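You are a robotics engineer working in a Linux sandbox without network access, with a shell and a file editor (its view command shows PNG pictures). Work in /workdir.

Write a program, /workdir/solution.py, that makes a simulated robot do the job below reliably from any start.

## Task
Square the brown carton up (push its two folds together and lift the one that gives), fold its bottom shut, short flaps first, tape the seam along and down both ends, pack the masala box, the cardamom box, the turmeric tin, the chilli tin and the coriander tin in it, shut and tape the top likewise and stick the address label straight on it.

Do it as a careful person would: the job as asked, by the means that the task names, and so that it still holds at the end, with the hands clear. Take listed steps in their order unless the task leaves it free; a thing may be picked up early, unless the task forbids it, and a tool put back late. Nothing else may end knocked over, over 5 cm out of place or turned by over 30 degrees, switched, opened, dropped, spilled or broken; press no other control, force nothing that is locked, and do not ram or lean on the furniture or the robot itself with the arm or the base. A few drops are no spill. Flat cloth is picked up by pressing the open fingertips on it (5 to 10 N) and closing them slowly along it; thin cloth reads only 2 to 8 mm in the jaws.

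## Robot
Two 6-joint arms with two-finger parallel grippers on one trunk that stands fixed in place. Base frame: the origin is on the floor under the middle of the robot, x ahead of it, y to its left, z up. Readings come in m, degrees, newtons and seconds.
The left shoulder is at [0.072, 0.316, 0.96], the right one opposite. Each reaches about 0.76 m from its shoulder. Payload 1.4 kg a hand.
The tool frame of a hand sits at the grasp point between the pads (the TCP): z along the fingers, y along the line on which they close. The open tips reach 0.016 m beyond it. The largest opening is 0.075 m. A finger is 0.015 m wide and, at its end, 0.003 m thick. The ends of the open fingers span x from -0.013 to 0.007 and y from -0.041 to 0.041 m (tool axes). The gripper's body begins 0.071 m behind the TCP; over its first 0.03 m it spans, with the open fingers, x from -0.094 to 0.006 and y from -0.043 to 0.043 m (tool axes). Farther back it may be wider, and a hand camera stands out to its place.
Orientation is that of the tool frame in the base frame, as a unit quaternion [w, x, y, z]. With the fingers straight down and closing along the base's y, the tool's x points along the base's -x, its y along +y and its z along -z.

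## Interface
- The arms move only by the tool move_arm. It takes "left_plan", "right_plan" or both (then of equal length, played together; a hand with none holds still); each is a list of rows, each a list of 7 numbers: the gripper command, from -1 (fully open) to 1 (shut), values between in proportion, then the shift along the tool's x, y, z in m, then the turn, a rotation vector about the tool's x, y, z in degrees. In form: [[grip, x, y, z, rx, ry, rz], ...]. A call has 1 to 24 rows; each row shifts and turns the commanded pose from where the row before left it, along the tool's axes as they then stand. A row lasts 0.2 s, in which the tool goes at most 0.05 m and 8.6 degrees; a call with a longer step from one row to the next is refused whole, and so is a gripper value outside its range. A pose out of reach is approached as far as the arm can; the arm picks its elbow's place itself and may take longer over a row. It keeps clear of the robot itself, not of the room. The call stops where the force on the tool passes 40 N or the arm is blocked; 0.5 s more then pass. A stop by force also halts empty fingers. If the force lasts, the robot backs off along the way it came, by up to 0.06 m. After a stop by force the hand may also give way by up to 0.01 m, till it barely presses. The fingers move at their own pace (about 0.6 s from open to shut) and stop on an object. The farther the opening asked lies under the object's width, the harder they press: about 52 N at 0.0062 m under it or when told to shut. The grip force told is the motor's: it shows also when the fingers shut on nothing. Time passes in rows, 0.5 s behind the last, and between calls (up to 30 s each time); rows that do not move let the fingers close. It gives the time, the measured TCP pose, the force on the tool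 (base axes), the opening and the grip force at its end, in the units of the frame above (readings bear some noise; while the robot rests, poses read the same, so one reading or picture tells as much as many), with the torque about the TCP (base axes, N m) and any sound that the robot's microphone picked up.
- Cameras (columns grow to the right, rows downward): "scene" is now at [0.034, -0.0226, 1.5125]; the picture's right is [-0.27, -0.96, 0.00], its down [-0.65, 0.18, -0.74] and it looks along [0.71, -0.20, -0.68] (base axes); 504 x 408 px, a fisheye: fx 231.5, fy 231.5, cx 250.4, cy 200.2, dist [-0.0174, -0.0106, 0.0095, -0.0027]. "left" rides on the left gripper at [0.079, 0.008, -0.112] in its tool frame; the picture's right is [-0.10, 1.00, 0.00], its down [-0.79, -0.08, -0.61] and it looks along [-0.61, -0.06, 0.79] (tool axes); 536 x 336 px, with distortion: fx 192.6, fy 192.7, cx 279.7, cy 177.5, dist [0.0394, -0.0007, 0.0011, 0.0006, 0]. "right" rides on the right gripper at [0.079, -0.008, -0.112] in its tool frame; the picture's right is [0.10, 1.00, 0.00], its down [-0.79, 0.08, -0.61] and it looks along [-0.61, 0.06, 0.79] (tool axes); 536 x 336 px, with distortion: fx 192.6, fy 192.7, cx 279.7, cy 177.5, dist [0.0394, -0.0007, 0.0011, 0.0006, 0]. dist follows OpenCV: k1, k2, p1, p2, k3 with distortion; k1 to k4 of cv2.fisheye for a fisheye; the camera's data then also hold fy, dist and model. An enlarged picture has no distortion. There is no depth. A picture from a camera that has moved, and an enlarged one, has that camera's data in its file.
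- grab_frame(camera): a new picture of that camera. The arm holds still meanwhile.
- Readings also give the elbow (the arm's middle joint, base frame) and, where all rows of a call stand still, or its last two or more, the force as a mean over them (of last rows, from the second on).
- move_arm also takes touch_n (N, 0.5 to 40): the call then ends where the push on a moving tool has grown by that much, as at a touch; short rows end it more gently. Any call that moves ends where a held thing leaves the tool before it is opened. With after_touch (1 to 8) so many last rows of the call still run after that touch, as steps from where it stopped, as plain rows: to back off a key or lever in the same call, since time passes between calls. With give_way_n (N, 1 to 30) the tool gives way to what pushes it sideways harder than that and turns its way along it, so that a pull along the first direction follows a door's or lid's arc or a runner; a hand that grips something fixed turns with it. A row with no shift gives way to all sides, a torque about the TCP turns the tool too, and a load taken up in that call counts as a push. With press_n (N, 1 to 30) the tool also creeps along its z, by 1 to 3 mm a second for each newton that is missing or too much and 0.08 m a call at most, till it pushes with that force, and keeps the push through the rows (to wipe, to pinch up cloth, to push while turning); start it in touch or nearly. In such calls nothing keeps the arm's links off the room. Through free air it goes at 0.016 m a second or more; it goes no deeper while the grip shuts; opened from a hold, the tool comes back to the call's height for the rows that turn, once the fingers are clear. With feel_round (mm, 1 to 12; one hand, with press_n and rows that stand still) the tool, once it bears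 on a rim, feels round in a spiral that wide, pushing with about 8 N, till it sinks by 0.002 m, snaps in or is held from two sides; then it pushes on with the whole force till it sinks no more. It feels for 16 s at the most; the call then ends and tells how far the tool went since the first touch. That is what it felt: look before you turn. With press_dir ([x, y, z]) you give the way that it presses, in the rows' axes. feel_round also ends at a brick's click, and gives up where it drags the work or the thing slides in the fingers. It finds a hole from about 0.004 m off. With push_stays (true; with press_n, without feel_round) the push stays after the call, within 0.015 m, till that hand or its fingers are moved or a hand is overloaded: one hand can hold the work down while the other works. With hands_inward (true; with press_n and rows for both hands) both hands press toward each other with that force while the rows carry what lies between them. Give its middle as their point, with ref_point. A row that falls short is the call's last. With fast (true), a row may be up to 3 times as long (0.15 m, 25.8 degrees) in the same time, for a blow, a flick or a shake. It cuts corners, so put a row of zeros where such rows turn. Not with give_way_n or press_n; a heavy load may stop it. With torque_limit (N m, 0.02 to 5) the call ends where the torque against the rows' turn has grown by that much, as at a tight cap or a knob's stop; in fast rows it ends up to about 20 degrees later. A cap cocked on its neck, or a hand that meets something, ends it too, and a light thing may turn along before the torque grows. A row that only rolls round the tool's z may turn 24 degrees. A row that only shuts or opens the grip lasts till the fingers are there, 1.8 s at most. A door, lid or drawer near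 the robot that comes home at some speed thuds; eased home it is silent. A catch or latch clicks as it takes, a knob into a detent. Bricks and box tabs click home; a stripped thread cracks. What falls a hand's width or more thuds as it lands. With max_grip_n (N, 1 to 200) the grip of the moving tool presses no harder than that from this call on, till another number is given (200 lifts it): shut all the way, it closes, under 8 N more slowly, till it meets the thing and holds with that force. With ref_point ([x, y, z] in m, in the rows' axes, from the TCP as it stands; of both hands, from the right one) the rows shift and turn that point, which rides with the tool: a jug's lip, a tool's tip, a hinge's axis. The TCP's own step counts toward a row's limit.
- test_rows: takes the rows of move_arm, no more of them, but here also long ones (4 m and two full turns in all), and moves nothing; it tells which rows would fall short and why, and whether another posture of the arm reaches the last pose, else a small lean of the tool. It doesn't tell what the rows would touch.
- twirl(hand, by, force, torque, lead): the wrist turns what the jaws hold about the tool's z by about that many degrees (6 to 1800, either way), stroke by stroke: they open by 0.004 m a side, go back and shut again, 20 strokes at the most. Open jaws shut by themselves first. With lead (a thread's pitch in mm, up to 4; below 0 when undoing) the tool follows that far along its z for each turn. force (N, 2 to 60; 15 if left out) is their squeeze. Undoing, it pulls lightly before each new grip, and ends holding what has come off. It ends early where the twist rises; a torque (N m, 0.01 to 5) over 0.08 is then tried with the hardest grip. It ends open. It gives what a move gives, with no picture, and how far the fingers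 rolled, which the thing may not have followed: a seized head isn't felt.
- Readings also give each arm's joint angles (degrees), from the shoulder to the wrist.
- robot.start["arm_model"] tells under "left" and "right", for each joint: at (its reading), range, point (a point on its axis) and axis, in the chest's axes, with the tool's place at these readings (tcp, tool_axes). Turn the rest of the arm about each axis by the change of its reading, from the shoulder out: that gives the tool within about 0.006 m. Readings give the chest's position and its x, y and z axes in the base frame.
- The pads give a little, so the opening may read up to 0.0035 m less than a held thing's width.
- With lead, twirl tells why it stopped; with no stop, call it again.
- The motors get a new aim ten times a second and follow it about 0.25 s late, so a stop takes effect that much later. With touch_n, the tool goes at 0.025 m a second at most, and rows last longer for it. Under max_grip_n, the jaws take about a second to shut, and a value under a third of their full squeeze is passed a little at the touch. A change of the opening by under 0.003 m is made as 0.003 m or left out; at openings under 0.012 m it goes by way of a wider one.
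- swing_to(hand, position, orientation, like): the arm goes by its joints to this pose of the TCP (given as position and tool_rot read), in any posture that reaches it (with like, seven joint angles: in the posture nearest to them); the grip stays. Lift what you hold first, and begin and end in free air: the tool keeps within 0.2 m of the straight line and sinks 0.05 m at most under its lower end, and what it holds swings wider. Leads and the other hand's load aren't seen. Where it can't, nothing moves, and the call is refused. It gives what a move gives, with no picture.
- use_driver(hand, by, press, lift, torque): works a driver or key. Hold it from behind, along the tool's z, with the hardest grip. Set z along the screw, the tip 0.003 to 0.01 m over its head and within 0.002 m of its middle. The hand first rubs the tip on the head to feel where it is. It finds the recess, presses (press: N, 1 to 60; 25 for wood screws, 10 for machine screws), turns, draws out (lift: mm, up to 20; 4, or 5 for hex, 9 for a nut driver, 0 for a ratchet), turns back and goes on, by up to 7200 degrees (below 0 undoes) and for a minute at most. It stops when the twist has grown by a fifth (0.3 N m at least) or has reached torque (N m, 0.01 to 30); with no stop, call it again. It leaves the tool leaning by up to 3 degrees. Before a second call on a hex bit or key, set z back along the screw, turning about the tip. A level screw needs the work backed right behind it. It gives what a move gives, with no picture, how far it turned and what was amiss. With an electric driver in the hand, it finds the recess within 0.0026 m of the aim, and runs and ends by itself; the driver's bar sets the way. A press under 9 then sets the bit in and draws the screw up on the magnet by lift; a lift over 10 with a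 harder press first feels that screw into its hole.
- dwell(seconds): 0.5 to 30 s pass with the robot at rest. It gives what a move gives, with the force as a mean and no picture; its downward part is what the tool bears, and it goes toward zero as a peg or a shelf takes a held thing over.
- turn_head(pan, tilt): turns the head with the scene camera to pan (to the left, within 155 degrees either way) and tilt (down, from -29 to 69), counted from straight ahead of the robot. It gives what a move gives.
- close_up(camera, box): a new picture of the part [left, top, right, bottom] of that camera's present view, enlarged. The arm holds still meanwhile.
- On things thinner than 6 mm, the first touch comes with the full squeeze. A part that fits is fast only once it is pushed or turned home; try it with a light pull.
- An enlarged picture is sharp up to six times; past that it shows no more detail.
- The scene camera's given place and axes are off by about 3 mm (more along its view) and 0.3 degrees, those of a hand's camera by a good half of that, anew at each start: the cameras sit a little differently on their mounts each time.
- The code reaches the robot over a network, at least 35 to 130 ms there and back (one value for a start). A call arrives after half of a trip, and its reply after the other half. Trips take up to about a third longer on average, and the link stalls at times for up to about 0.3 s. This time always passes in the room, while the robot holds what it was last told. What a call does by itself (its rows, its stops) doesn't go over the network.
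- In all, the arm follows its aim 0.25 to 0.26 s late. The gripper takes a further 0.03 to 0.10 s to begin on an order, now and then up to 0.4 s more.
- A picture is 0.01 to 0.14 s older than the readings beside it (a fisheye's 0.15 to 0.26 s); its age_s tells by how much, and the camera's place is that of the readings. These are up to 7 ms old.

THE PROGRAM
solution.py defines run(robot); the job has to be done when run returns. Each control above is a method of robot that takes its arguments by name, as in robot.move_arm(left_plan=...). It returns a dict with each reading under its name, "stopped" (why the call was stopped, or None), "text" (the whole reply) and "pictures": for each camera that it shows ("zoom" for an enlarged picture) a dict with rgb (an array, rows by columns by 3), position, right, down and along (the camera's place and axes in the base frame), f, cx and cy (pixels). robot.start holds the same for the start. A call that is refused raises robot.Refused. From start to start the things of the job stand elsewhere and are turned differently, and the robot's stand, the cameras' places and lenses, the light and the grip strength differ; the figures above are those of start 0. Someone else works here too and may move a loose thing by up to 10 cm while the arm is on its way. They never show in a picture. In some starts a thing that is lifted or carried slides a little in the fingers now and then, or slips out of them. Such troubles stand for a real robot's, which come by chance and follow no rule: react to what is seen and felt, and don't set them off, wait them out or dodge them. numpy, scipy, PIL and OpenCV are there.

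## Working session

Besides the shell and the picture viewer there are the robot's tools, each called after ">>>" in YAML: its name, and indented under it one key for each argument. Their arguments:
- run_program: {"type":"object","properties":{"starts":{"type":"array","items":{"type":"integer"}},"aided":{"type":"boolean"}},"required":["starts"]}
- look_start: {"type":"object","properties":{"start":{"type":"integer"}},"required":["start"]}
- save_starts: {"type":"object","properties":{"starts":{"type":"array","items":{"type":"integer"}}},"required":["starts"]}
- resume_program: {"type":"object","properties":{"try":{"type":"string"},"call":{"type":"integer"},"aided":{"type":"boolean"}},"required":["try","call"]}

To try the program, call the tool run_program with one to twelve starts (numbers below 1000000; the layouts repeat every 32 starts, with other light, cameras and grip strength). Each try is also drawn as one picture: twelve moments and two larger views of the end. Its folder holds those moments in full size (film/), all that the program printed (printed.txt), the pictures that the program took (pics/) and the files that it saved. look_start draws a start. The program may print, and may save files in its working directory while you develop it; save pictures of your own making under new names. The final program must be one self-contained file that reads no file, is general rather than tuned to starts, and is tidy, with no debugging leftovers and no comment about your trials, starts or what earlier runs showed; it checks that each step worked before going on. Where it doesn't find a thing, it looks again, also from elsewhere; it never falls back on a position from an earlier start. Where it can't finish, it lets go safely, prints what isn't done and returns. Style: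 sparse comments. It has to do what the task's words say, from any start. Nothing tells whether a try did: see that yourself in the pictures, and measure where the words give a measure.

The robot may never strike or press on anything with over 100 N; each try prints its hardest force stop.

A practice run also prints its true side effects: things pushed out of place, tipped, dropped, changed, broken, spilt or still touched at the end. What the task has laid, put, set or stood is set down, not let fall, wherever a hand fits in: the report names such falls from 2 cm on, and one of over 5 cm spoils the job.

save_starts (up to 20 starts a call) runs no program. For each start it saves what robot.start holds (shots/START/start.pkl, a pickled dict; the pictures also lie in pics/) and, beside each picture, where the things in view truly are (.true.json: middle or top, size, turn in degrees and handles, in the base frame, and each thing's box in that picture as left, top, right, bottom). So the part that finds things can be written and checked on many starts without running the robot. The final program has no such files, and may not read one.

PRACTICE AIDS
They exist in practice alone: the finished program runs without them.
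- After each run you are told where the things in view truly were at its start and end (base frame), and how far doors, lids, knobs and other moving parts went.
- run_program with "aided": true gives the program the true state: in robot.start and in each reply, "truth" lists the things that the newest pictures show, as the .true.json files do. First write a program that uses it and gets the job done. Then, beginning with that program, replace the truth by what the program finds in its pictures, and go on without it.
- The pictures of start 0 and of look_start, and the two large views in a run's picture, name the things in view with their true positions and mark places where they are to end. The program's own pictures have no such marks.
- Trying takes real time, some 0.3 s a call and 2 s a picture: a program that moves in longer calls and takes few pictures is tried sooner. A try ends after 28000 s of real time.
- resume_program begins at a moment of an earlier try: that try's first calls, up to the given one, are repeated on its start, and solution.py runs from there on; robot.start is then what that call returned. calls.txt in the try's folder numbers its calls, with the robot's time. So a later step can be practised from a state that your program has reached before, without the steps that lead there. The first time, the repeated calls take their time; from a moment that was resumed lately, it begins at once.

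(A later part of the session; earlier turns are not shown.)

```bash
cd /workdir/dev; cat base.py
```

```text
from contextlib import suppress
from copy import copy
from functools import lru_cache, partial

import numpy as np
import cv2
from scipy.spatial.transform import Rotation as Rot
from scipy.optimize import least_squares

TABLE = 0.74
X, Y, Z = np.eye(3)
SWEEP = np.array([1.0, 1.0, 0.8, 0.5, 0.5, 0.3])
STIFFNESS = np.array([350.0, 350.0, 350.0, 10.0, 11.0, 10.0])
AXES = ('right', 'down', 'along')
SAG = np.array([-0.0014, 0.0, -0.0002])
FIXTURES = ('other arm', 'upper arm', 'trunk', 'table', 'wall', 'card', 'unseen')


def vec(*a):
    return np.array(a, float)


def unit(v):
    v = np.asarray(v, float)
    return v / np.linalg.norm(v)


def rot(axis, deg):
    return Rot.from_rotvec(unit(axis) * np.radians(deg)).as_matrix()


def turn_between(Ra, Rb):
    return Rot.from_matrix(Ra.T @ Rb).as_rotvec(degrees=True)


def tool(z, x):
    """Tool frame with the fingers along z and the camera on the side of x."""
    z = unit(z)
    x = unit(np.asarray(x, float) - z * np.dot(x, z))
    return np.column_stack([x, np.cross(z, x), z])


def down(yaw=0.0):
    return rot(Z, yaw) @ tool(-Z, -X)


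def wrap(a, period=360.0):
    return (a + period / 2) % period - period / 2


def heading(v):
    return np.degrees(np.arctan2(v[1], v[0]))


def sincos(deg):
    return np.sin(np.radians(deg)), np.cos(np.radians(deg))


def yawed(deg):
    s, c = sincos(deg)
    return np.array([[c, -s, 0], [s, c, 0], [0, 0, 1.0]])


def lifted(p, z):
    return vec(p[0], p[1], z)


class Chain:
    def __init__(self, model, chest, side, zeros):
        used = [0, 1, 3, 4, 5, 6]
        self.side = side
        self.at = np.radians(np.array(model['at'])[used])
        self.limits = np.radians(np.array(model['range'])[used]) + zeros[:, None]
        self.points = np.array(model['point'])[used] + chest
        self.axes = np.array([unit(a) for a in np.array(model['axis'])[used]])
        self.cross = [np.cross(np.eye(3), a) for a in self.axes]
        self.tcp = np.array(model['tcp']) + chest
        self.R = Rot.from_matrix(np.array(model['tool_axes']).T).as_matrix()
        self.level = [v[0] for v in self.fk(np.radians([[0, 0, 90, 0, 90, 0]]))]
        self.base = lifted(self.level[2][0], 0)

    def fk(self, Q):
        """Tool positions and orientations, and the joints' points and axes, for rows of joint angles."""
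        R, t, P, A = np.tile(np.eye(3), (len(Q), 1, 1)), np.zeros((len(Q), 3)), [], []
        for i in range(6):
            P.append(R @ self.points[i] + t)
            A.append(R @ self.axes[i])
            a, K = (Q[:, i] - self.at[i])[:, None, None], self.cross[i]
            R = R @ (np.eye(3) + np.sin(a) * K + (1 - np.cos(a)) * (K @ K))
            t = P[-1] - R @ self.points[i]
        return R @ self.tcp + t, R @ self.R, np.stack(P, 1), np.stack(A, 1)

    def ik(self, p, R):
        """Joint angles for one or many poses, and their margin in degrees to the limits (below 0: out of reach)."""
        tcp, flat, (_, shoulder, elbow, knuckle, wrist, _), _ = self.level
        wrist, fore, upper = lifted(wrist, knuckle[2]), knuckle - elbow, elbow[2] - shoulder[2]
        M = R @ flat.T
        w = p + M @ (wrist - tcp) - self.base
        swing = np.arctan2(w[..., 1], w[..., 0])
        c, s = np.cos(swing), np.sin(swing)
        aside = M[..., 1, :] * c[..., None] - M[..., 0, :] * s[..., None]
        pitch = np.arctan2(-M[..., 2, 0], M[..., 0, 0] * c + M[..., 1, 0] * s)
        link, long = wrist[0] - knuckle[0], np.hypot(fore[0], fore[2])
        out = np.hypot(w[..., 0], w[..., 1]) - link * np.cos(pitch) - shoulder[0] + self.base[0]
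        up = w[..., 2] + link * np.sin(pitch) - shoulder[2]
        bend = np.arccos(np.clip((out ** 2 + up ** 2 - upper ** 2 - long ** 2) / (2 * upper * long), -1, 1))
        q2 = np.arctan2(out, up) - np.arctan2(long * np.sin(bend), upper + long * np.cos(bend))
        q3 = bend + np.arctan2(fore[2], fore[0])
        q = np.stack([-self.side * swing, q2, q3, pitch - q2 - q3 + np.pi / 2, np.pi / 2 + self.side * np.arcsin(np.clip(aside[..., 0], -1, 1)),
                      self.side * np.arctan2(aside[..., 2], aside[..., 1])], -1)
        margin = np.minimum(q - self.limits[:, 0], self.limits[:, 1] - q).min(-1)
        return q, np.degrees(np.minimum(margin, 0.5 * bend - 0.12))


class Arm:
    """Holds true poses. They differ from those read and ordered, as the zero of each joint is off."""

    def __init__(self, name, start):
        self.name, self.side = name, 1 if name == 'left' else -1
        self.model, self.chest = start['arm_model'][name], np.array(start['chest position'])
        self.zeros = np.zeros(6)
        self.chain = self.nominal = Chain(self.model, self.chest, self.side, self.zeros)
        self.let_go()
        self.read(start)
        self.resync()
        self.grip = 1.0 if self.squeeze > 5 else opening(self.gap)

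    def rezero(self, zeros):
        """With the fingers down in front of the shoulder, the place that is read is right."""
        q = self.nominal.ik(self.nominal.base + (0.31, 0, 0.82), down())[0]
        before, after = self.nominal.fk(np.array([q, q + zeros]))[0]
        self.zeros, self.chain = zeros, Chain(self.model, self.chest + before - after + SAG, self.side, zeros)

    def converted(self, Q, p, R, way):
        """Poses that ride with the hand at these joint angles, from read to true (way 1) or back (way -1)."""
        source, target = (self.nominal, self.chain)[::way]
        (p0, R0, _, _), (p1, R1, _, _) = source.fk(Q), target.fk(Q + way * self.zeros)
        turn = R1 @ R0.transpose(0, 2, 1)
        return p1 + np.einsum('nij,nj->ni', turn, p - p0), turn @ R

    def truly(self, p, R):
        return [v[0] for v in self.converted(self.q[None] - self.zeros, p, R, 1)]

    def ordered(self, way):
        p, R, grips = (np.array(v) for v in zip(*way))
        return list(zip(*self.converted(self.chain.ik(p, R)[0], p, R, -1), grips))

    def read(self, r):
        n = self.name
        w, x, y, z = r[n + '_tool_rot']
        self.q = np.radians(np.array(r[n + '_joint angles'])[[0, 1, 3, 4, 5, 6]]) + self.zeros
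        self.p, self.R = self.truly(r[n + '_position'], Rot.from_quat([x, y, z, w]).as_matrix())
        self.force = np.array(r.get(n + '_mean force', r[n + '_contact_force']))
        self.torque = np.array(r[n + '_wrist_torque'])
        self.gap = r[n + '_finger_gap']
        self.squeeze = r[n + '_gripper_force']

    @property
    def tip(self):
        return self.p + 0.016 * self.R[:, 2]

    def let_go(self):
        self.load, self.put_back = np.zeros((0, 4)), None

    def resync(self):
        self.cp, self.cR = self.sent = self.p, self.R
        self.trim, self.twist = np.zeros(3), np.eye(3)

    def balls(self, Q, gap, loaded=True):
        """Centres and radii of balls that cover arm, hand and load, for rows of joint angles."""
        p, R, P, A = self.chain.fk(np.atleast_2d(Q))
        hand = np.vstack([hand_spheres(gap), self.load[:None if loaded else 0]])
        joints = (p + R @ vec(-0.044, 0, -0.185), P[:, 3], P[:, 2], P[:, 1])
        links = [np.linspace(a, b, n, axis=1) for a, b, n in zip(joints, joints[1:], (3, 7, 7))]
        motor = joints[0] + 0.062 * self.side * A[:, 4]
        centres = np.concatenate([p[:, None] + hand[:, :3] @ R.transpose(0, 2, 1), motor[:, None], *links], axis=1)
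        return centres, np.r_[hand[:, 3], np.full(18, 0.038)]

    def loaded(self, p, R, *pushes):
        """The command under which the soft arm rests at p, R while it exerts each (force, at point)."""
        q = self.chain.ik(p, R)[0][None]
        p0, _, P, A = (v[0] for v in self.chain.fk(q))
        tau = sum(np.cross(A, at - P) @ force for force, at in pushes)
        p1, R1, _, _ = self.chain.fk(q + tau / STIFFNESS)
        return p + p1[0] - p0, R1[0]

    def margin(self, p, R):
        return self.chain.ik(p, R)[1]

    def leant(self, p, R, margin=5):
        """R with the fingers leant outward as far as the arm needs to reach p."""
        leans = Rot.from_rotvec(np.arange(0, 60, 1.5)[:, None] * unit(np.cross(p - self.chain.base, Z)), degrees=True).as_matrix() @ R
        return leans[np.argmax(self.margin(p, leans) > margin)]


def opening(gap):
    return float(np.clip(1 - 2 * gap / 0.075, -1, 1))


def subdivided(ways, step, turn):
    """Ways of equal length, filled in so that no row of any of them shifts or turns too far."""
    full = [[way[0]] for way in ways]
    for k in range(1, len(ways[0])):
        legs = [(way[k][0] - way[k - 1][0], turn_between(way[k - 1][1], way[k][1])) for way in ways]
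        n = max(1, *(int(np.ceil(max(np.linalg.norm(d) / step, np.linalg.norm(r) / turn) - 1e-6)) for d, r in legs))
        for rows, way, (d, r) in zip(full, ways, legs):
            (p, R, _), grip = way[k - 1], way[k][2]
            rows += [(p + d * s, R @ Rot.from_rotvec(r * s, degrees=True).as_matrix(), grip) for s in np.arange(1, n + 1) / n]
    return full


def filled(corners, step):
    return np.vstack([np.linspace(a, b, 2 + int(np.abs(b - a).max() / step)) for a, b in zip(corners, corners[1:])])


class Upset(Exception):
    """A step went wrong in a way that another try may mend."""


class Body:
    def __init__(self, robot):
        self.robot = robot
        self.L, self.R = Arm('left', robot.start), Arm('right', robot.start)
        self.last = robot.start
        self.heard = []
        self.blocks = {'table': [(vec(0.7, 0, TABLE - 0.1), np.eye(3), vec(1.0, 2.0, 0.2))],
                       'trunk': [(vec(-0.03, 0, 1.1), np.eye(3), vec(0.1, 0.12, 1.0)), (vec(0.04, 0, 0.875), np.eye(3), vec(0.244, 0.836, 0.04))]}
        self.dice = np.random.default_rng(0)

    def take(self, r):
        if 'left_position' in r:
            self.L.read(r)
            self.R.read(r)
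            self.last = r
            self.heard += str(r.get('heard', '')).split(', ')
        return r

    def move(self, paths, step=0.035, turn=7.5, rest=0, strict=True, **options):
        """Plays waypoints (position, orientation, grip) of one or both arms in step. Tells why it stopped, if it did."""
        wanted, ways = {}, []
        for a, way in paths.items():
            wanted[a] = (a.cp, a.cR, a.grip)
            ways.append([(*a.sent, a.grip)])
            for k in range(max(len(w) for w in paths.values())):
                p, R, g = (old if new is None else new for old, new in zip(wanted[a], (*way[min(k, len(way) - 1)], None, None)))
                wanted[a] = (p, a.leant(p, R, 0), g)
                ways[-1].append((p + a.trim, a.twist @ wanted[a][1], g))
        ways = {a: [way[0]] + [(p, a.leant(p, R, 0), g) for p, R, g in way[1:]] for a, way in zip(paths, subdivided(ways, step, turn))}
        rows = {a: [[float(v) for v in (g, *(R0.T @ (p - p0)), *turn_between(R0, R))] for (p0, R0, _), (p, R, g) in zip(way, way[1:])]
                + [[float(way[-1][2])] + [0.0] * 6] * rest for a, way in zip(paths, subdivided([a.ordered(ways[a]) for a in paths], 0.0495, 8.55))}
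        total = len(next(iter(rows.values())))
        size = int(np.ceil(total / np.ceil(total / 24)))
        for i in range(0, total, size):
            r = self.take(self.robot.move_arm(**{a.name + '_plan': rows[a][i:i + size] for a in paths}, **options))
            why = r['stopped'] or next((k for k in r if 'out of reach' in k), None)
            if why:
                for a in paths:
                    a.resync()
                    a.grip = rows[a][i][0]
                lost = [a for a in (self.L, self.R) if 'left the tool' in why and a.name + ' hand' in why and len(a.load)]
                for a in lost:
                    a.let_go()
                if strict or lost:
                    raise Upset(why)
                return why
        for a in paths:
            a.cp, a.cR, a.grip = np.array(wanted[a][0]), np.array(wanted[a][1]), wanted[a][2]
            a.sent = ways[a][-1][:2]
        return None

    def settle(self, *arms, pose=None, within=0.002):
        """Trims the commands till the soft arms read the wanted poses."""
        for _ in range(3):
            off = {a: pose or (a.cp, a.cR) for a in arms}
            off = {a: (p, R) for a, (p, R) in off.items()
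                   if np.linalg.norm(p - a.p) > within or np.linalg.norm(turn_between(a.R, R)) > 1.2}
            if not off:
                return
            for a, (p, R) in off.items():
                a.trim = a.trim + p - a.p
                a.twist = a.twist @ R @ a.R.T
            self.move({a: [(None,)] for a in off}, rest=1)

    def feel(self, poses, way, start=0.008, most=0.014):
        """Moves the hands in small steps along way till each bears on something. Tells how far beyond its pose that is."""
        self.move({a: [(p - start * way, *more)] for a, (p, *more) in poses.items()}, step=0.014)
        going = list(poses)
        for depth in np.arange(0.005 - start, most + 0.003, 0.005):
            before = {a: a.p for a in going}
            self.move({a: [(poses[a][0] + depth * way,)] for a in going}, rest=1)
            going = [a for a in going if (a.p - before[a]) @ way > 0.0022]
            if not going:
                break
        return {a: (a.p - poses[a][0]) @ way for a in poses}

    def other(self, arm):
        return self.R if arm is self.L else self.L

    def rooms(self, arm, Q, gap):
        """How far the arm stays from each thing and from the robot itself, for rows of joint angles."""
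        (c, r), other = arm.balls(Q, gap), self.other(arm)
        return {'other arm': apart(c, r, *other.balls(other.q, other.gap)), 'upper arm': apart(c[:, :-17], r[:-17], c[:, -5:], r[-5:]),
                **{name: np.min([(outside(c, *k) - r).min(1) for k in blocks], axis=0) for name, blocks in self.blocks.items()}}

    def room(self, arm, Q, gap, ignore=()):
        return np.min([room for name, room in self.rooms(arm, Q, gap).items() if name not in ignore], axis=0)

    def route(self, arm, goal, gap):
        """Joint corners of a short way to the goal. It gives loose things a wide berth and comes at them head on."""
        ends = np.array([arm.q, goal])
        tight, (tips, hands, _, _) = self.rooms(arm, ends, gap), arm.chain.fk(ends)
        berths = [(name, *((0.026, 0.2) if name in FIXTURES else (0.042, 0.5))) for name in tight]

        def rated(way):
            Q = filled(way, 0.07)
            near, rooms = np.linalg.norm(arm.chain.fk(Q)[0][:, None] - tips, axis=2), self.rooms(arm, Q, gap)
            lack = sum(max((np.minimum(wide, (tight[name] - 0.004 + slope * near).min(1)) - rooms[name]).max(), 0) for name, wide, slope in berths)
            return 400 * lack + np.linalg.norm(np.diff(way, axis=0) * SWEEP, axis=1).sum(), lack, way

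        def best_of(vias, *others):
            return min((*others, *(rated(np.array([ends[0], *np.clip(v, low, high), ends[1]])) for v in vias)), key=lambda r: r[0])

        if not rated(ends)[1]:
            return ends
        low, high = (arm.chain.limits + vec(0.12, -0.12)).T
        best = best_of(ends - np.radians([0, a, e, 0, 0, 0]) for a in (0, 10, 25) for e in (0, 15, 30))
        for k in (1, 0):
            offs = tips[k] + np.array([d * unit(way) for d in (0.05, 0.1) for way in (Z, -hands[k][:, 2], 1.01 * Z - hands[k][:, 2])])
            q, margin = arm.chain.ik(offs, np.array([arm.leant(p, hands[k]) for p in offs]))
            best = best_of(((best[2][1], v) if k else (v, best[2][2]) for v in (ends[k], *q[margin > 0])), best)
        for k in range(260):
            if k >= 20 and best[1] < 0.00003 * k:
                break
            moved = self.dice.choice([[1, 0], [0, 1], [1, 1]])[:, None] * self.dice.normal(0, self.dice.choice([0.05, 0.15, 0.4]), 6)
            best = best_of([best[2][1:3] + moved], best)
        self.lack = best[1], k  #D
        return best[2]

    def paced(self, arm, way, gap, step):
        """Poses along the way, a row apart, and closer together where room is scarce."""
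        Q = filled(way, 0.025)
        p, R, _, _ = arm.chain.fk(Q)
        pace = np.clip(0.6 * self.room(arm, Q[1:], gap, ignore=('trunk', 'upper arm')), min(step, 0.018), step)
        turns = Rot.from_matrix(R[:-1].transpose(0, 2, 1) @ R[1:]).magnitude()
        rows = np.r_[0, np.cumsum(np.maximum(np.linalg.norm(np.diff(p, axis=0), axis=1), 0.33 * turns) / pace)]
        picked = np.linspace(0, rows[-1], 2 + int(rows[-1]))[1:]
        return list(zip(*arm.chain.fk(np.array([np.interp(picked, rows, q) for q in Q.T]).T)[:2]))

    def travel(self, goals, step=0.045, **options):
        """Takes arms through free air to poses (position, orientation and grip, if that changes)."""
        for a, (p, R, *grip) in goals.items():
            R = a.leant(p, R, 0)
            gap = max(a.gap, 0.0375 * (1 - grip[0])) if grip else a.gap
            for last in (False, True):
                poses = self.paced(a, self.route(a, a.chain.ik(p, R)[0], gap), gap, min(step, 0.033) if len(a.load) else step)
                a.trim, a.twist = np.zeros(3), np.eye(3)
                why = self.move({a: [(*w, *grip) for w in (*poses[:-1], (p, R))]}, 0.048, 8.45, strict=last, **options)
                if not why:
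                    break
                if 'out of reach' not in why:
                    raise Upset(why)

    def go(self, arm, p=None, R=None, grip=None, **options):
        return self.move({arm: [(p, R, grip)]}, **options)

    def play(self, *way, **options):
        return self.move({a: [poses[a] for poses in way] for a in way[0]}, **options)


class View:
    def __init__(self, pic):
        self.rgb = np.asarray(pic['rgb'])
        self.o = np.array(pic['position'], float)
        self.R = Rot.from_matrix(np.column_stack([pic[k] for k in AXES])).as_matrix()
        self.K = np.array([[pic['f'], 0, pic['cx']], [0, pic.get('fy', pic['f']), pic['cy']], [0, 0, 1.0]])
        self.fisheye = pic.get('model') == 'fisheye'
        self.dist = np.array(pic.get('dist', np.zeros(5)), float)

    def project(self, points):
        c = (np.asarray(points, float) - self.o) @ self.R
        flat = c.reshape(-1, 3)
        k = self.dist
        if self.fisheye:
            r = np.hypot(flat[:, 0], flat[:, 1]) + 1e-12
            t = np.arctan2(r, flat[:, 2])
            s = t * (1 + k[0] * t ** 2 + k[1] * t ** 4 + k[2] * t ** 6 + k[3] * t ** 8) / r
            u, v = flat[:, 0] * s, flat[:, 1] * s
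        else:
            x, y = (flat[:, :2] / np.maximum(flat[:, 2:], 1e-3)).T
            r2 = np.minimum(x * x + y * y, 9.0)
            s = 1 + k[0] * r2 + k[1] * r2 ** 2
            u = x * s + 2 * k[2] * x * y + k[3] * (r2 + 2 * x * x)
            v = y * s + k[2] * (r2 + 2 * y * y) + 2 * k[3] * x * y
        uv = np.stack([u * self.K[0, 0] + self.K[0, 2], v * self.K[1, 1] + self.K[1, 2]], -1)
        return uv.reshape(c.shape[:-1] + (2,))

    def rays(self, uv):
        uv = np.asarray(uv, float)
        undo = cv2.fisheye.undistortPoints if self.fisheye else cv2.undistortPoints
        n = undo(uv.reshape(-1, 1, 2), self.K, self.dist).reshape(-1, 2)
        return (np.c_[n, np.ones(len(n))] @ self.R.T).reshape(uv.shape[:-1] + (3,))

    def on_plane(self, uv, z):
        d = self.rays(uv)
        return self.o + d * (z - self.o[2]) / d[..., 2:]


@lru_cache(64)
def hand_spheres(gap):
    """Rows of x, y, z, radius in the tool frame."""
    s = []
    for z, thick in ((0.013, 0.003), (0.004, 0.006), (-0.008, 0.009), (-0.022, 0.013), (-0.038, 0.019), (-0.055, 0.026)):
        r, back = thick / 2, -0.005 - 1.26 * (0.015 - z)
        for x in np.linspace(0.006 - r, back + r, 2 + int(-back / 0.015)):
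            s += [(x, side * (gap / 2 + r), z, r) for side in (-1, 1)]
    s += [(x, y, -0.083, 0.012) for x in np.linspace(-0.085, -0.006, 6) for y in np.linspace(-0.035, 0.035, 5)]
    s += [(-0.044, 0, z, 0.032) for z in (-0.115, -0.14, -0.165)]
    s += [(0.08, 0, -0.125, 0.019), (0.055, 0, -0.13, 0.013), (0.03, 0, -0.13, 0.013), (0.005, 0, -0.13, 0.013)]
    return np.array(s)


def apart(centres, radii, others, sizes):
    """The least gap between two sets of balls, for each row."""
    d = (centres ** 2).sum(2)[:, :, None] + (others ** 2).sum(2)[:, None] - 2 * centres @ others.transpose(0, 2, 1)
    return (np.sqrt(np.maximum(d, 0)) - radii[:, None] - sizes).min((1, 2))


def outside(points, middle, axes, size):
    """Signed distance of points from a block."""
    d = np.abs((points - middle) @ axes) - np.asarray(size) / 2
    return np.linalg.norm(np.maximum(d, 0), axis=-1) + np.minimum(d.max(-1), 0)
```

```bash
cd /workdir/dev; sed -n 260,760p job.py
```

```text
        L = self.L
        (q, margin), (above, margin_above) = L.chain.ik(p, R), L.chain.ik(p + 0.055 * Z, R)
        ok = np.flatnonzero(np.minimum(margin, margin_above) > 4)
        cost = cost + np.abs(q[:, 5]) * 0.6
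        ok = ok[np.argsort(cost[ok])][:400]
        if len(ok):
            room, by_carton = (np.min([self.room(L, k[ok], gap, ignore=('table', soft, *ignore)) for k in (q, above)], axis=0) for soft in ('carton', ''))
            if room.max() > 0:
                return ok[np.argmin(cost[ok] + 300 * (np.maximum(clear - room, 0) - np.minimum(by_carton, 0)) + 50 * (room < 0))]

    def grasp(self, name, pitches, rolls=(0,)):
        """Orientation in which to take it, and its turn against the hand; None if there is none."""
        pose = self.goods[name]
        p = vec(*pose[:2], GRASP_Z)
        if GOODS[name][0] is TIN:
            yaws = [(heading(p - self.L.chain.base) + a, 0) for a in range(-90, 91, 15)]
        else:
            yaws = [(pose[2] + k + a, abs(a) / 7) for k in (0, 180) for a in (0, -11, 11, -22, 22)]
        ways = [(yawed(y) @ rot(Y, -a) @ rot(X, r) @ down(), c + abs(a - pitches[0]) / 10 + abs(r) / 4, a)
                for y, c in yaws for a in pitches for r in rolls]
        R, cost, pitch = (np.array(v) for v in zip(*ways))
        k = self.best_pose(np.tile(p, (len(R), 1)), R, cost, 0.075, (name,))
        return None if k is None else (R[k], pitch[k])

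    def pick(self, name, way):
        L, pose = self.L, self.goods[name]
        aim, (R, pitch) = vec(*pose[:2], GRASP_Z), way
        self.travel({L: (aim + 0.055 * Z, R, -1)})
        self.settle(L, within=0.004)
        off, turned = find_goods_near(self.glance(L), name, pose) or (Z, 0)
        across = unit(R[:, 1] * (1, 1, 0))
        print('hover', name, pitch, round(1000 * off @ across), round(1000 * np.linalg.norm(off)), round(turned))  #D
        if abs(off @ across) > 0.02 or np.linalg.norm(off) > 0.03 or abs(turned) > 15 + pitch / 3:
            raise Upset(f'the {name} has been moved')
        aim = aim + across * (off @ across)
        self.go(L, aim, step=0.014, touch_n=24)
        self.go(L, grip=1, max_grip_n=25)
        st(self, 'grip', L)  #D
        if not 0.03 < L.gap < 0.068:
            raise Upset(f'the {name} was missed')
        del self.blocks[name]
        L.load, L.put_back = np.array([[x, 0, 0.004, 0.026] for x in (-0.02, 0.02)]), lambda: self.lay(name, pose, aim, R)
        self.go(L, aim + 0.045 * Z, step=0.025)

    def put(self, p, gap=0.075):
        L = self.L
        self.go(L, p + 0.008 * Z, step=0.014)
        self.go(L, p - np.clip(L.p[2] - L.cp[2], -0.004, 0.008) * Z, step=0.008)
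        st(self, 'put', L)  #D
        L.let_go()
        self.go(L, grip=opening(gap))

    def lay(self, name, pose, p, R):
        self.travel({self.L: (p + 0.045 * Z, R)})
        self.settle(self.L, within=0.004)
        self.put(p - 0.001 * Z)
        self.note(name, pose)
        self.go(self.L, p + 0.06 * Z)

    def set_aside(self, name, zones):
        """Moves it to a free place near the left arm that lies in none of the zones."""
        L = self.L
        old = self.goods[name]
        way = self.grasp(name, range(0, 60, 8), (0, -12, 12))
        if way is None:
            raise Failed(f'the {name} is out of reach')
        spots = np.array([(x, y, GRASP_Z) for x in np.arange(self.edge + 0.045, 0.6, 0.015) for y in np.arange(0.3, self.ends[1] - 0.05, 0.015)])
        size = 0.03 if GOODS[name][0] is TIN else 0.045
        spots = spots[np.min([outside(spots, *k) for k in zones], axis=0) > size + 0.012]
        spare = np.min([np.full(len(spots), 1.0)] + [outside(spots, *k) for n in self.goods if n != name for k in self.blocks[n]], axis=0) - size
        reach = np.linalg.norm((spots - L.chain.base)[:, :2], axis=1)
        cost = 100 * np.maximum(0.04 - spare, 0) + 40 * np.maximum(reach - (0.44 if size < 0.04 else 0.5), 0) + 1e3 * (spare < 0.008)
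        cost += 3 * np.linalg.norm(spots[:, :2] - old[:2], axis=1) + 40 * np.maximum(0.27 - reach, 0)
        ahead = heading(np.cross(way[0][:, 1], Z))
        ways = [(spots[k], yawed(y - ahead) @ way[0], cost[k], y) for k in np.argsort(cost)[:40]
                for y in heading(spots[k] - L.chain.base) + vec(0, -20, 20, -40, 40)]
        p, R, cost, yaw = (np.array(v) for v in zip(*ways))
        if (k := self.best_pose(p, R, cost, 0.075, (name,))) is None:
            raise Failed(f'there is no free place for the {name}')
        self.pick(name, way)
        self.lay(name, vec(*p[k, :2], yaw[k] * (size > 0.04)), p[k], R[k])

    def clear(self, zones):
        for _ in range(12):
            inside = [n for n, pose in self.goods.items() if min(outside(goods_shape(n, pose)[0], *k).min() for k in zones) < -0.004]
            if not inside:
                return
            try:
                self.set_aside(min(inside, key=lambda n: (self.grasp(n, range(0, 60, 8), (0, -12, 12)) is None, -self.goods[n][1])), zones)
            except Upset as trouble:
                print('UPSET', trouble)  #D
                self.back_off()
                self.see_goods(*self.goods)
        raise Failed('the goods could not be moved out of the way')


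BENCH_ZONES = [slab((0.41, 0.035, 0), (0.42, 0.47, 0.2)), slab((0.7, 0, 0), (0.3, 0.38, 0.2))]


class Squarer(Handler):
    """Makes a standing tube of the flat carton."""

    def flat_goal(self):
        """Where the right hand has room at the fold."""
        x = max(0.385, self.edge + 0.08)
        for y in np.arange(0, 0.16, 0.01):
            q, _ = self.R.chain.ik(vec(x + 0.01, y - 0.21, TABLE + 0.018), rot(X, -4) @ down())
            if self.room(self.R, q, 0, ignore=('table', 'carton', *GOODS))[0] > 0.016:
                break
        return vec(x, y, 0)

    def flat_zones(self):
        goal = self.flat_goal()
        way = [self.flat + (goal - self.flat) * (min(2 * s, 1), min(2 * s, 1), s) for s in np.linspace(0, 1, 9)]
        return [*BENCH_ZONES, slab(goal, (0.15, 0.16, 0.2), (0.04, 0.25, 0)), slab(goal, (0.29, 0.49, 0.2), (0, 0.025, 0)),
                *(slab(pose, (0.28, 0.4, 0.2)) for pose in way)]

    def slide_flat(self):
        """Draws the flat carton in front of the robot, under a fingertip of each hand."""
        arms = (self.L, self.R)
        for _ in range(5):
            self.see_flat()
            off = self.flat_goal() - self.flat
            if -0.025 < off[0] < 0.015 and -0.025 < off[1] < 0.008 and abs(off[2]) < 6:
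                return
            self.clear(self.flat_zones())
            by = np.clip(off[2], -42, 42)

            def tip(a, s):
                return lifted(self.flat + off * min(1.6 * s, 1), TABLE + 0.008) + yawed(by * (s - 0.5)) @ vec(-0.03, 0.095 * a.side, 0)

            def press(a, s, h=0.0, force=0.0, draw=0.0):
                push = draw * unit(tip(a, s) - tip(a, s - 0.5) + 1e-6) - force * Z
                return fingertip(a, tip(a, s) + h * Z, a.leant(tip(a, s) + 0.07 * Z, down()), push)

            self.travel({a: press(a, 0, 0.04) for a in arms})
            self.settle(*arms, within=0.004)
            deep = self.feel({a: press(a, 0) for a in arms}, -Z)
            self.move({a: [press(a, s, -deep[a], 7, 3.5) for s in np.linspace(0, 1, 6)[1:]] for a in arms}, step=0.016, rest=1)
            st(self, 'drawn')  #D
            self.move({a: [press(a, 1, -deep[a], 3), press(a, 1, 0.05)] for a in arms}, step=0.016)
            self.rest()
        raise Failed('the flat carton could not be drawn into reach')

    def see_tube(self, near):
        self.tube = self.search('the carton', ((near[:2] + (0.02, 0.05), 85), (near[:2], 115)),
                                lambda pic: find_tube(pic.ignore(self.whole, self.drawings), near))
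        s, c = sincos(self.tube[3])
        self.blocks['carton'] = [slab(self.tube, (0.253, LENGTH + WIDTH * abs(c), WIDTH * s + 0.005), (0, 0.075 - 0.075 * c, 0))]
        err(self, 'tube', self.tube)  #D

    def backstop(self, pose, force, off=0.0, h=0.0):
        """The left fingertip on the table at the fold that stays down."""
        F = yawed(pose[2])
        tip = vec(*pose[:2], self.floor + h) + F @ vec(0, 0.187 + off, 0)
        return fingertip(self.L, tip, F @ rot(X, -48) @ rot(Y, -5) @ down(), F @ vec(0, -force, -7 * (force > 0)))

    def lift_fold(self, tilt, squeeze):
        """Pushes the folds together and raises the right one."""
        L, R, pose = self.L, self.R, self.flat
        F = yawed(pose[2])
        fold, self.floor = vec(*pose[:2], TABLE) - 0.187 * F[:, 1], TABLE

        def push(force, inward, up, lean, onto=0.0):
            tip = fold + F @ vec(0, inward, up)
            return fingertip(R, tip, R.leant(tip + 0.016 * Z, F @ rot(X, lean) @ rot(Y, -5) @ down()), F @ vec(0, force, -onto))

        def arc(angle, force):
            s, c = sincos(angle)
            return push(force, WIDTH * (1 - c), WIDTH * s - 0.004, 10)

        self.travel({L: self.backstop(pose, 0, 0.018, 0.03), R: push(0, -0.016, 0.04, 6)})
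        self.settle(L, R)
        deep = self.feel({L: self.backstop(pose, 0, 0.018), R: push(0, -0.016, 0, tilt)}, -Z)
        self.floor, fold = TABLE - deep[L], fold - deep[R] * Z
        self.move({L: [self.backstop(pose, 7)], R: [push(7, 0, 0, tilt, 3)]}, step=0.006, rest=1)
        print('deep', deep.values()), st(self, 'touch')  #D
        fold = fold + F[:, 1] * ((R.tip - fold) @ F[:, 1])
        pose = pose + F[:, 1] * ((L.tip - lifted(pose, 0)) @ F[:, 1] - 0.187)
        self.move({L: [self.backstop(pose, f) for f in (14, squeeze, squeeze, squeeze)],
                   R: [push(14, 0, 0.015, tilt), push(squeeze, 0, 0.02, tilt), push(squeeze, 0, 0.022, tilt + 6), push(squeeze, 0, 0.025, tilt + 12)]},
                  step=0.005, turn=2, rest=1, strict=False)
        st(self, 'squeezed'), tr(self, 'now', 'brown carton')  #D
        angles = (22, 38, 55, 72, 88, 72, 55, 40)
        self.move({L: [self.backstop(pose, 6)] * len(angles), R: [arc(a, 8 if k < 2 else 4) for k, a in enumerate(angles)]}, step=0.014)
        tr(self, 'now', 'brown carton')  #D
        self.move({L: [self.backstop(pose, 0, 0.015, 0.004), self.backstop(pose, 0, 0.05, 0.07)], R: [push(0, -0.01, 0.075, 10), push(0, -0.02, 0.16, 10)]}, step=0.02)

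    def overbend(self, most):
        """Shears the tube past square, so that it springs back to square."""
        L, R, pose = self.L, self.R, self.tube.copy()
        F = yawed(pose[2])

        def hook(angle, h=0.0, back=0.0, push=(0, 0, 0)):
            s, c = sincos(angle)
            corner = vec(*pose[:2], TABLE) + F @ vec(0, -0.037 - WIDTH * c - back, WIDTH * s + np.interp(angle, (50, 80), (0, 0.0065)) + h)
            Rh = R.leant(corner + vec(0, 0.02, 0.02), F @ rot(X, np.interp(angle, (70, 110), (30, 20))) @ rot(Y, -10) @ down(), 3)
            ahead, up = Rh[:, 1] @ F[:, 1], Rh[2, 1]
            upper = corner + 0.042 * (ahead + up * min(c / s, up / ahead)) * F[:, 1]
            return (*R.loaded(upper - Rh @ vec(0, 0.021, 0.016), Rh, (F @ push, corner)), opening(0.042))

        start = np.clip(pose[3], 18, 90)
        self.travel({L: self.backstop(pose, 0, 0.025, 0.03), R: hook(start, 0.035, 0.03)})
        self.settle(L, R)
        self.move({L: [self.backstop(pose, 0, 0.02, 0.002), self.backstop(pose, 0, 0, 0.002)], R: [hook(start, 0, 0.03), hook(start, 0, 0.006)]}, step=0.01)
        angles = np.linspace(start, 100, 5)[1:]
        self.move({L: [self.backstop(pose, 3)] * 4, R: [hook(a, push=(0, 3, -np.interp(a, (50, 90), (0, 10)))) for a in angles]}, step=0.014, rest=1)
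        st(self, 'hooked'), tr(self, 'now', 'brown carton')  #D
        pose[:3] += F[:, 1] * np.clip((L.tip - lifted(pose, 0)) @ F[:, 1] - 0.187, 0, 0.02)
        self.move({L: [self.backstop(pose, 0, 0.04, 0.03), self.backstop(pose, 0, 0.13, 0.12)]})
        self.rest(L)
        self.move({R: [hook(a, push=(0, 1, -10)) for a in np.linspace(100, most, 5)[1:]]}, step=0.012, rest=8)
        st(self, 'over', R), tr(self, 'now', 'brown carton')  #D
        self.move({R: [hook(120), hook(100, 0.004), hook(80, 0.01), hook(75, 0.05, 0.03)]}, step=0.016)

    def square(self):
        lifts, bends = [(-4, 23), (-8, 26), (0, 26), (-4, 29), (-4, 26)], [136, 141, 145, 145]
        while lifts and bends:
            if self.tube[3] < 15 or self.tube[3] < 45 and np.linalg.norm((self.tube[:3] - self.flat_goal()) * (1, 1, 0.003)) > 0.06:
                self.persist(self.slide_flat)
                self.clear(self.flat_zones())
                self.attempt(self.lift_fold, *lifts.pop(0))
            else:
                self.clear([slab(self.tube, (0.15, 0.16, 0.2), (0.04, 0.24, 0)), slab(self.tube, (0.29, 0.49, 0.2), (0, 0.025, 0)), *BENCH_ZONES])
                self.attempt(self.overbend, bends.pop(0))
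            self.see_tube(self.tube)
            if self.tube[3] > 78:
                return
        raise Failed('the carton does not stay square')


ROLLER = vec(0.1425, -0.0505, 0.029)
CARRY_GRIP = (vec(-0.085, -0.0178, 0.026), down())
TAPE_GRIP = (vec(-0.047, -0.0178, 0.027), rot(Y, -15) @ tool(-Z, X))
LIGHT_SQUEEZE = 10
GRIPS = [(vec(x, -0.0178, 0.026), yawed(a) @ rot(Y, b) @ rot(X, c) @ down())
         for b in (0, -18, 18, -36, 36) for c in (0, -18, 18) for x in (-0.085, -0.11) for a in (0, 180)]
GUN_BALLS = np.array([(x, -0.0178, 0.029, 0.017) for x in np.linspace(-0.14, -0.03, 6)]
                     + [(0.037 + 0.04 * np.cos(a), 0.0085 + 0.04 * np.sin(a), z, 0.015) for a in np.linspace(0, 6, 12) for z in (0.014, 0.044)]
                     + [(x, y, z, 0.012) for x, y in ((0.1425, -0.0505), (0.12, -0.04), (0.1, -0.03)) for z in (0.011, 0.047)])


def gun_hold(pose, grip, h=0.0):
    p, G = gun_frame(pose)
    p = p + G @ grip[0]
    return lifted(p, max(p[2], TABLE + 0.024) + h), G @ grip[1]


def end_grip(turn, swing, skew=0):
    return vec(-0.128, -0.0178, 0.029), rot(Y, swing) @ rot(X, skew) @ yawed(turn) @ down()


def reared(pose, pitch, roll=0.0):
    """The gun with its handle raised and its nose where it was."""
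    return vec(*(pose[:2] + 0.15 * (1 - sincos(pitch)[1]) * yawed(pose[2])[:2, 0]), pose[2], pitch, roll, 0)


def odd_grips():
    """All grips on the handle, and then on the roll and the roller, that keep the hand off the rest of the gun."""
    handle = [(vec(x, -0.0178, 0.029), rot(X, c) @ yawed(a) @ rot(Y, b) @ down())
              for b in (0, -20, 20, -40, 40, -55, 55) for x in (-0.07, -0.05, -0.095, -0.12) for c in (0, 90, 180, 270) for a in (0, 180)]
    roll = [(middle + out * (d := yawed(a) @ X), tool(-d, k * np.cross(d, Z)))
            for middle, out in ((ROLL.mean(0), 0.035), (ROLLER, -0.004)) for a in range(0, 360, 8) for k in (1, -1)]
    hand = hand_spheres(0.075)
    return [(at, Q) for at, Q in handle + roll
            if min((outside(at + hand[:, :3] @ Q.T, middle, np.eye(3), size) - hand[:, 3]).min() for middle, size in GUN_BLOCKS) > 0.004]


class Gunner(Squarer):
    """Handles the tape gun with the right hand."""

    def gun_room(self, poses):
        """At 1 the gun lies well on the table and clear of everything."""
        balls = np.array([placed([GUN_BALLS[:, :3]], k)[0] for k in poses])
        spare = [np.min([(outside(balls, *k) - GUN_BALLS[:, 3]).min(1) for k in blocks], axis=0) for blocks in
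                 (self.blocks['feeder'] + self.blocks['card'], Box(*BENCH, TABLE + HEIGHT).block(0) + self.blocks['carton'])]
        return np.min([spare[0] / 0.016, spare[1] / 0.035, (balls[:, 6:, 0].min(1) - self.edge) / 0.012], axis=0)

    def parking(self):
        """A place for the gun, clear of the carton, at which the hand can take it either way round."""
        poses = np.array([(x, y, a) for x in np.arange(0.3, 0.5, 0.015) for y in np.arange(-0.3, -0.12, 0.015) for a in range(-75, -24, 5)])
        holds = [[np.array(v) for v in zip(*(gun_hold(k, grip, h) for k in poses))] for grip in (CARRY_GRIP, TAPE_GRIP) for h in (0, 0.065)]
        margin = np.min([self.R.margin(*hold) for hold in holds], axis=0)
        worth = np.minimum(margin / 6, self.gun_room(poses)).clip(None, 1.5) - np.linalg.norm(poses[:, :2] - (0.37, -0.24), axis=1)
        for k in np.argsort(-worth)[:60]:
            if worth[k] > 0.2 and self.ease(poses[k], (CARRY_GRIP, TAPE_GRIP)).min() > 0.9:
                print('parking', poses[k], worth[k].round(2))  #D
                return poses[k]
        raise Failed('there is no room for the tape gun')

    def take_gun(self, grip):
        R = self.R
        p, Rg = gun_hold(self.gun, grip)
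        self.travel({R: (p + 0.06 * Z, Rg, opening(0.056))})
        self.settle(R)
        pic = self.without_arms(self.glance(R), 0.002)
        seen = find_gun(pic, lambda q: True, [self.gun])
        off = None if seen is None else Rg.T @ (gun_hold(seen, grip)[0] - p)
        print('gun hover', seen is not None and ((1000 * off).round(), round(wrap(seen[2] - self.gun[2]), 1)))  #D
        if off is None or np.linalg.norm(off) > 0.022 or abs(wrap(seen[2] - self.gun[2])) > 12:
            raise Upset('the tape gun has been moved')
        self.tint = pic.blue
        self.lift_gun(p + 0.7 * lifted(Rg @ off, 0), grip, 0.04)

    def take_fallen_gun(self, grip, force=200):
        R = self.R
        p, Rg = gun_hold(self.gun, grip)
        self.travel({R: (p - 0.07 * Rg[:, 2], Rg, -1)})
        self.settle(R, within=0.003)
        seen = find_fallen_gun(self.without_arms(self.glance(R), 0.002), [self.gun])
        off = np.zeros(3) if seen is None else Rg.T @ (gun_hold(seen, grip)[0] - p)
        print('fallen hover', mm(off))  #D
        self.lift_gun(p + Rg @ (np.clip(off, -0.025, 0.025) * (0.6, 0.8, 0.3)), grip, 0.064, force)

    def lift_gun(self, p, grip, widest, force=200):
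        R = self.R
        self.go(R, p, step=0.012)
        self.go(R, grip=1, max_grip_n=force)
        st(self, 'gun', R)  #D
        if not 0.015 < R.gap < widest:
            raise Upset('the tape gun was missed')
        del self.blocks['gun']
        self.hold_gun(grip)
        self.taping, R.put_back = grip is TAPE_GRIP, partial(self.lay_gun, self.gun)
        self.red = self.taping and gun_red(self.in_hand())
        self.go(R, p + 0.06 * Z, step=0.02)

    def in_hand(self):
        return self.without_arms(self.glance(self.R, self.tint), 0.002)

    def hold_gun(self, grip):
        self.grip, self.R.load = grip, np.c_[(GUN_BALLS[:, :3] - grip[0]) @ grip[1], GUN_BALLS[:, 3]]

    def gun_slid(self):
        """The hand's camera shows the gun as before, as long as the grip holds."""
        if self.taping:
            red = gun_red(pic := self.in_hand())
            print('same grip', round((red & self.red).sum() / (red | self.red).sum(), 2))  #D
            if (red & self.red).sum() < 0.7 * (red | self.red).sum():
                self.red = red
                self.hold_gun(find_grip(pic, self.R.p, self.R.R, self.grip))
                return True

    def on_gun(self, points):
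        return self.R.p + (points - self.grip[0]) @ self.grip[1] @ self.R.R.T

    def lay_gun(self, pose):
        R = self.R
        self.gun_slid()
        self.travel({R: gun_hold(pose, self.grip, 0.055)})
        if self.gun_slid():
            self.travel({R: gun_hold(pose, self.grip, 0.055)})
        self.settle(R, within=0.003)
        unsure = len(pose) > 3 or self.taping and self.grip is not TAPE_GRIP
        self.go(R, *gun_hold(pose, self.grip, -0.001 - 0.01 * unsure), step=0.01, rest=1, strict=False)
        st(self, 'laid', R)  #D
        self.leave_gun(pose)

    def leave_gun(self, pose):
        R = self.R
        R.let_go()
        self.note_gun(pose)
        if len(pose) > 3:
            return self.let_tip(pose)
        self.go(R, grip=opening(0.056))
        self.go(R, R.p + 0.07 * Z, step=0.025)

    def let_tip(self, pose):
        """The open hand sinks with the gun, so that the lower finger comes free."""
        R = self.R
        fall = (gun_hold(pose, self.grip)[0] - gun_hold(pose[:3], self.grip)[0])[2] * (abs(pose[4]) < 70)
        low = R.p - np.clip(self.rooms(R, R.q, 0.075)['table'][0] - 0.003, 0, max(fall, 0)) * Z
        self.move({R: [(None, None, opening(R.gap + 0.01)), (low, None, -1)]}, step=0.008, rest=2, strict=False)
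        self.go(R, low - 0.07 * R.R[:, 2], step=0.012)

    def ease(self, pose, grips):
        """How well each grip takes the gun there: at 1 it has all the reach and room that it needs, below 0 too little."""
        p, Q = (np.array(v) for v in zip(*(gun_hold(pose, grip, h) for h in (0, 0.06) for grip in grips)))
        q, margin = self.R.chain.ik(p, Q)
        return np.minimum(margin / 3, self.room(self.R, q, 0.056, ignore=('table', 'gun')) / 0.01 + 1).reshape(2, -1).min(0).clip(None, 1)

    def can_hold(self, holds):
        """Which of these poses the open hand can enter and rise from."""
        p, Q = map(np.array, zip(*holds))
        able = np.ones(len(p), bool)
        for at in (p, p - 0.07 * Q[:, :, 2], p + 0.05 * Z):
            q, margin = self.R.chain.ik(at, Q)
            able &= margin > 2
            if able.any():
                able[able] = self.room(self.R, q[able], 0.075, ignore=('gun',)) > 0.001
        return able

    def set_gun_tilted(self, tilts):
        """Sets the fallen gun down with the first pitch and roll that the arm can give it."""
        grips = odd_grips()
        grips = [grips[k] for k in np.flatnonzero(self.can_hold(gun_hold(self.gun, g) for g in grips))]
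        places = np.array([self.free_place(self.park[2] + a, 1) for a in sorted(range(-180, 180, 20), key=abs)])
        places = places[np.argsort(-np.minimum(self.gun_room(places), 0.8), kind='stable')]
        for pose in (vec(*place, *tilt, 0) for tilt in tilts for place in places if grips):
            if (able := self.can_hold(gun_hold(pose, g) for g in grips)).any():
                print('tilt gun', len(grips), np.round(pose, 3), mm(grips[able.argmax()][0]), grips[able.argmax()][1][:, 2].round(2))  #D
                self.take_fallen_gun(grips[able.argmax()])
                self.lay_gun(pose)
                return True

    def overturn_gun(self):
        places = np.array([(x, y, a) for x in np.arange(0.32, 0.56, 0.04) for y in np.arange(-0.48, -0.14, 0.04) for a in range(-80, 81, 20)])
        places = sorted(places[self.gun_room(places) > 1], key=lambda k: np.linalg.norm((k - self.park - 0.08 * X) * (1, 1, 0.002)))
        for way in ((a, b, c) for c in (0, -20, 20) for b in (-180, -200, -160, -220, -140, -120) for a in (0, 180)):
            for place in places if self.can_hold([gun_hold(self.gun, end_grip(*way))])[0] else ():
                way_down = [gun_hold(reared(place, pitch), end_grip(way[0], 10 - 1.85 * pitch)) for pitch in range(60, -1, -15)]
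                if self.can_hold(way_down).all():
                    print('flip gun', way, place.round(3))  #D
                    self.flip_gun(*way, way_down, place)
                    return True

    def draw_gun(self):
        """Draws the gun nearer under a fingertip."""
        R, (p, G) = self.R, gun_frame(self.gun)
        start, by = p + lifted(G @ ROLL.mean(0), (ROLL @ G[2]).max() + 0.005), lifted(self.free_place(0, 0) - self.gun[:3], 0)

        def press(s, h=0.0, force=0.0):
            tip = start + s * by + h * Z
            return fingertip(R, tip, R.leant(tip + 0.05 * Z, down(heading(start - R.chain.base))), force * (0.5 * (s > 0) * unit(by) - Z))

        if np.linalg.norm(by) > 0.04 and R.margin(*press(0, 0.04)[:2]) > 0:
            self.travel({R: press(0, 0.04)})
            self.settle(R, within=0.004)
            deep = self.feel({R: press(0)}, -Z, 0.015)[R]
            self.move({R: [press(s, -deep, 12) for s in np.linspace(0, 1, 6)]}, step=0.014, rest=1)
            st(self, 'drawn', R)  #D
            self.go(R, *press(1, 0.05))
            return True

    def right_gun(self):
        """A gun on its edge tips the last of the way by itself. Failing all else, it is only brought nearer."""
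        tilts = sorted(((pitch, roll) for pitch in (0, 12, 25) for roll in range(-60, 61, 15)), key=lambda t: 1.5 * t[0] + abs(t[1]))
        if not (self.set_gun_tilted(tilts) or self.overturn_gun() or self.make_room() or self.draw_gun()
                or self.set_gun_tilted([(0, 180), (0, 90), (-18, -90)])):
            raise Failed('the tape gun has fallen out of reach')

    def flip_gun(self, turn, swing, skew, way_down, place):
        """The handle's end turns in a light grip till the gun hangs, and on as its nose is set down the other way."""
        R, pose = self.R, self.gun

        def lay():
            self.travel({R: (way_down[0][0] + 0.045 * Z, way_down[0][1])}, step=0.025, max_grip_n=200)
            st(self, 'swung', R), tr(self, 'red tape gun')  #D
            self.move({R: way_down}, step=0.012, rest=2, strict=False)
            st(self, 'flipped', R), tr(self, 'red tape gun')  #D
            self.leave_gun(place)

        self.take_fallen_gun(end_grip(turn, swing, skew), LIGHT_SQUEEZE)
        R.put_back = lay
        self.move({R: [gun_hold(reared(pose, pose[3] + (90 - pose[3]) * s, 180 + wrap(pose[4] - 180) * (1 - s)), end_grip(turn, swing - (90 + swing) * s), 0.02 * s)
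                       for s in (0.25, 0.5, 0.75, 1)]}, step=0.015, rest=4)
        st(self, 'hanging', R), tr(self, 'red tape gun')  #D
        self.hold_gun(min((end_grip(turn, b) for b in range(-150, -29, 5)), key=lambda grip: R.R[2] @ grip[1][0]))
        self.travel({R: (vec(0.35, -0.28, TABLE + 0.305), tool(-Z, np.cross(way_down[0][1][:, 1], -Z)))}, step=0.015, rest=3)
        self.go(R, max_grip_n=200, rest=2)
        st(self, 'hanging', R), tr(self, 'red tape gun')  #D
        self.hold_gun(end_grip(turn, -101))
        lay()

    def move_gun(self, goal):
        """Takes the gun to the goal or, if no grip does for both places, a part of the way."""
        if len(self.gun) > 3:
            return self.right_gun()
        here = self.ease(self.gun, GRIPS)
        for share in (1, 0.7, 0.4, 0):
            pose = goal if share == 1 else self.free_place(goal[2], share)
            if (ease := np.minimum(here, self.ease(pose, GRIPS))).max() > 0:
                grip = GRIPS[np.argmax(ease > 0.4 * ease.max())]
                print('gun move', self.gun.round(3), pose.round(3), np.argmax(ease > 0.4 * ease.max()), ease[0].round(2), ease.max().round(2))  #D
                self.take_gun(grip)
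                return self.lay_gun(pose)
        self.gun = vec(*self.gun, 0, 0, 0)
        self.right_gun()

    def free_place(self, yaw, share):
        yaw = self.gun[2] + share * wrap(yaw - self.gun[2])
        poses = np.array([(x, y, yaw) for x in np.arange(0.3, 0.5, 0.02) for y in np.arange(-0.4, -0.12, 0.02)])
        return poses[np.argmax(np.minimum(self.gun_room(poses), 1) - np.linalg.norm(poses[:, :2] - self.park[:2], axis=1))]

    def gun_at(self, goal):
        self.persist(self.rest, self.R)
        self.see_gun()
        return len(self.gun) == 3 and np.linalg.norm(self.gun[:2] - goal[:2]) < 0.018 and abs(wrap(self.gun[2] - goal[2])) < 8

    def bring_gun(self, goal):
        if not self.gun_at(goal):
            self.until(lambda: self.gun_at(goal), 'the tape gun is not in its place', self.move_gun, goal, tries=8)

    def park_gun(self):
        self.park = self.parking()
        self.bring_gun(self.park)


UPSIDE_RIM, RIM = TABLE + HEIGHT + FLAP, TABLE + HEIGHT + 0.002
CLAMP_FORCE = 10
WIDE_LOOKS = (((0.45, 0.04), 90), ((0.45, 0.04), 125))
```

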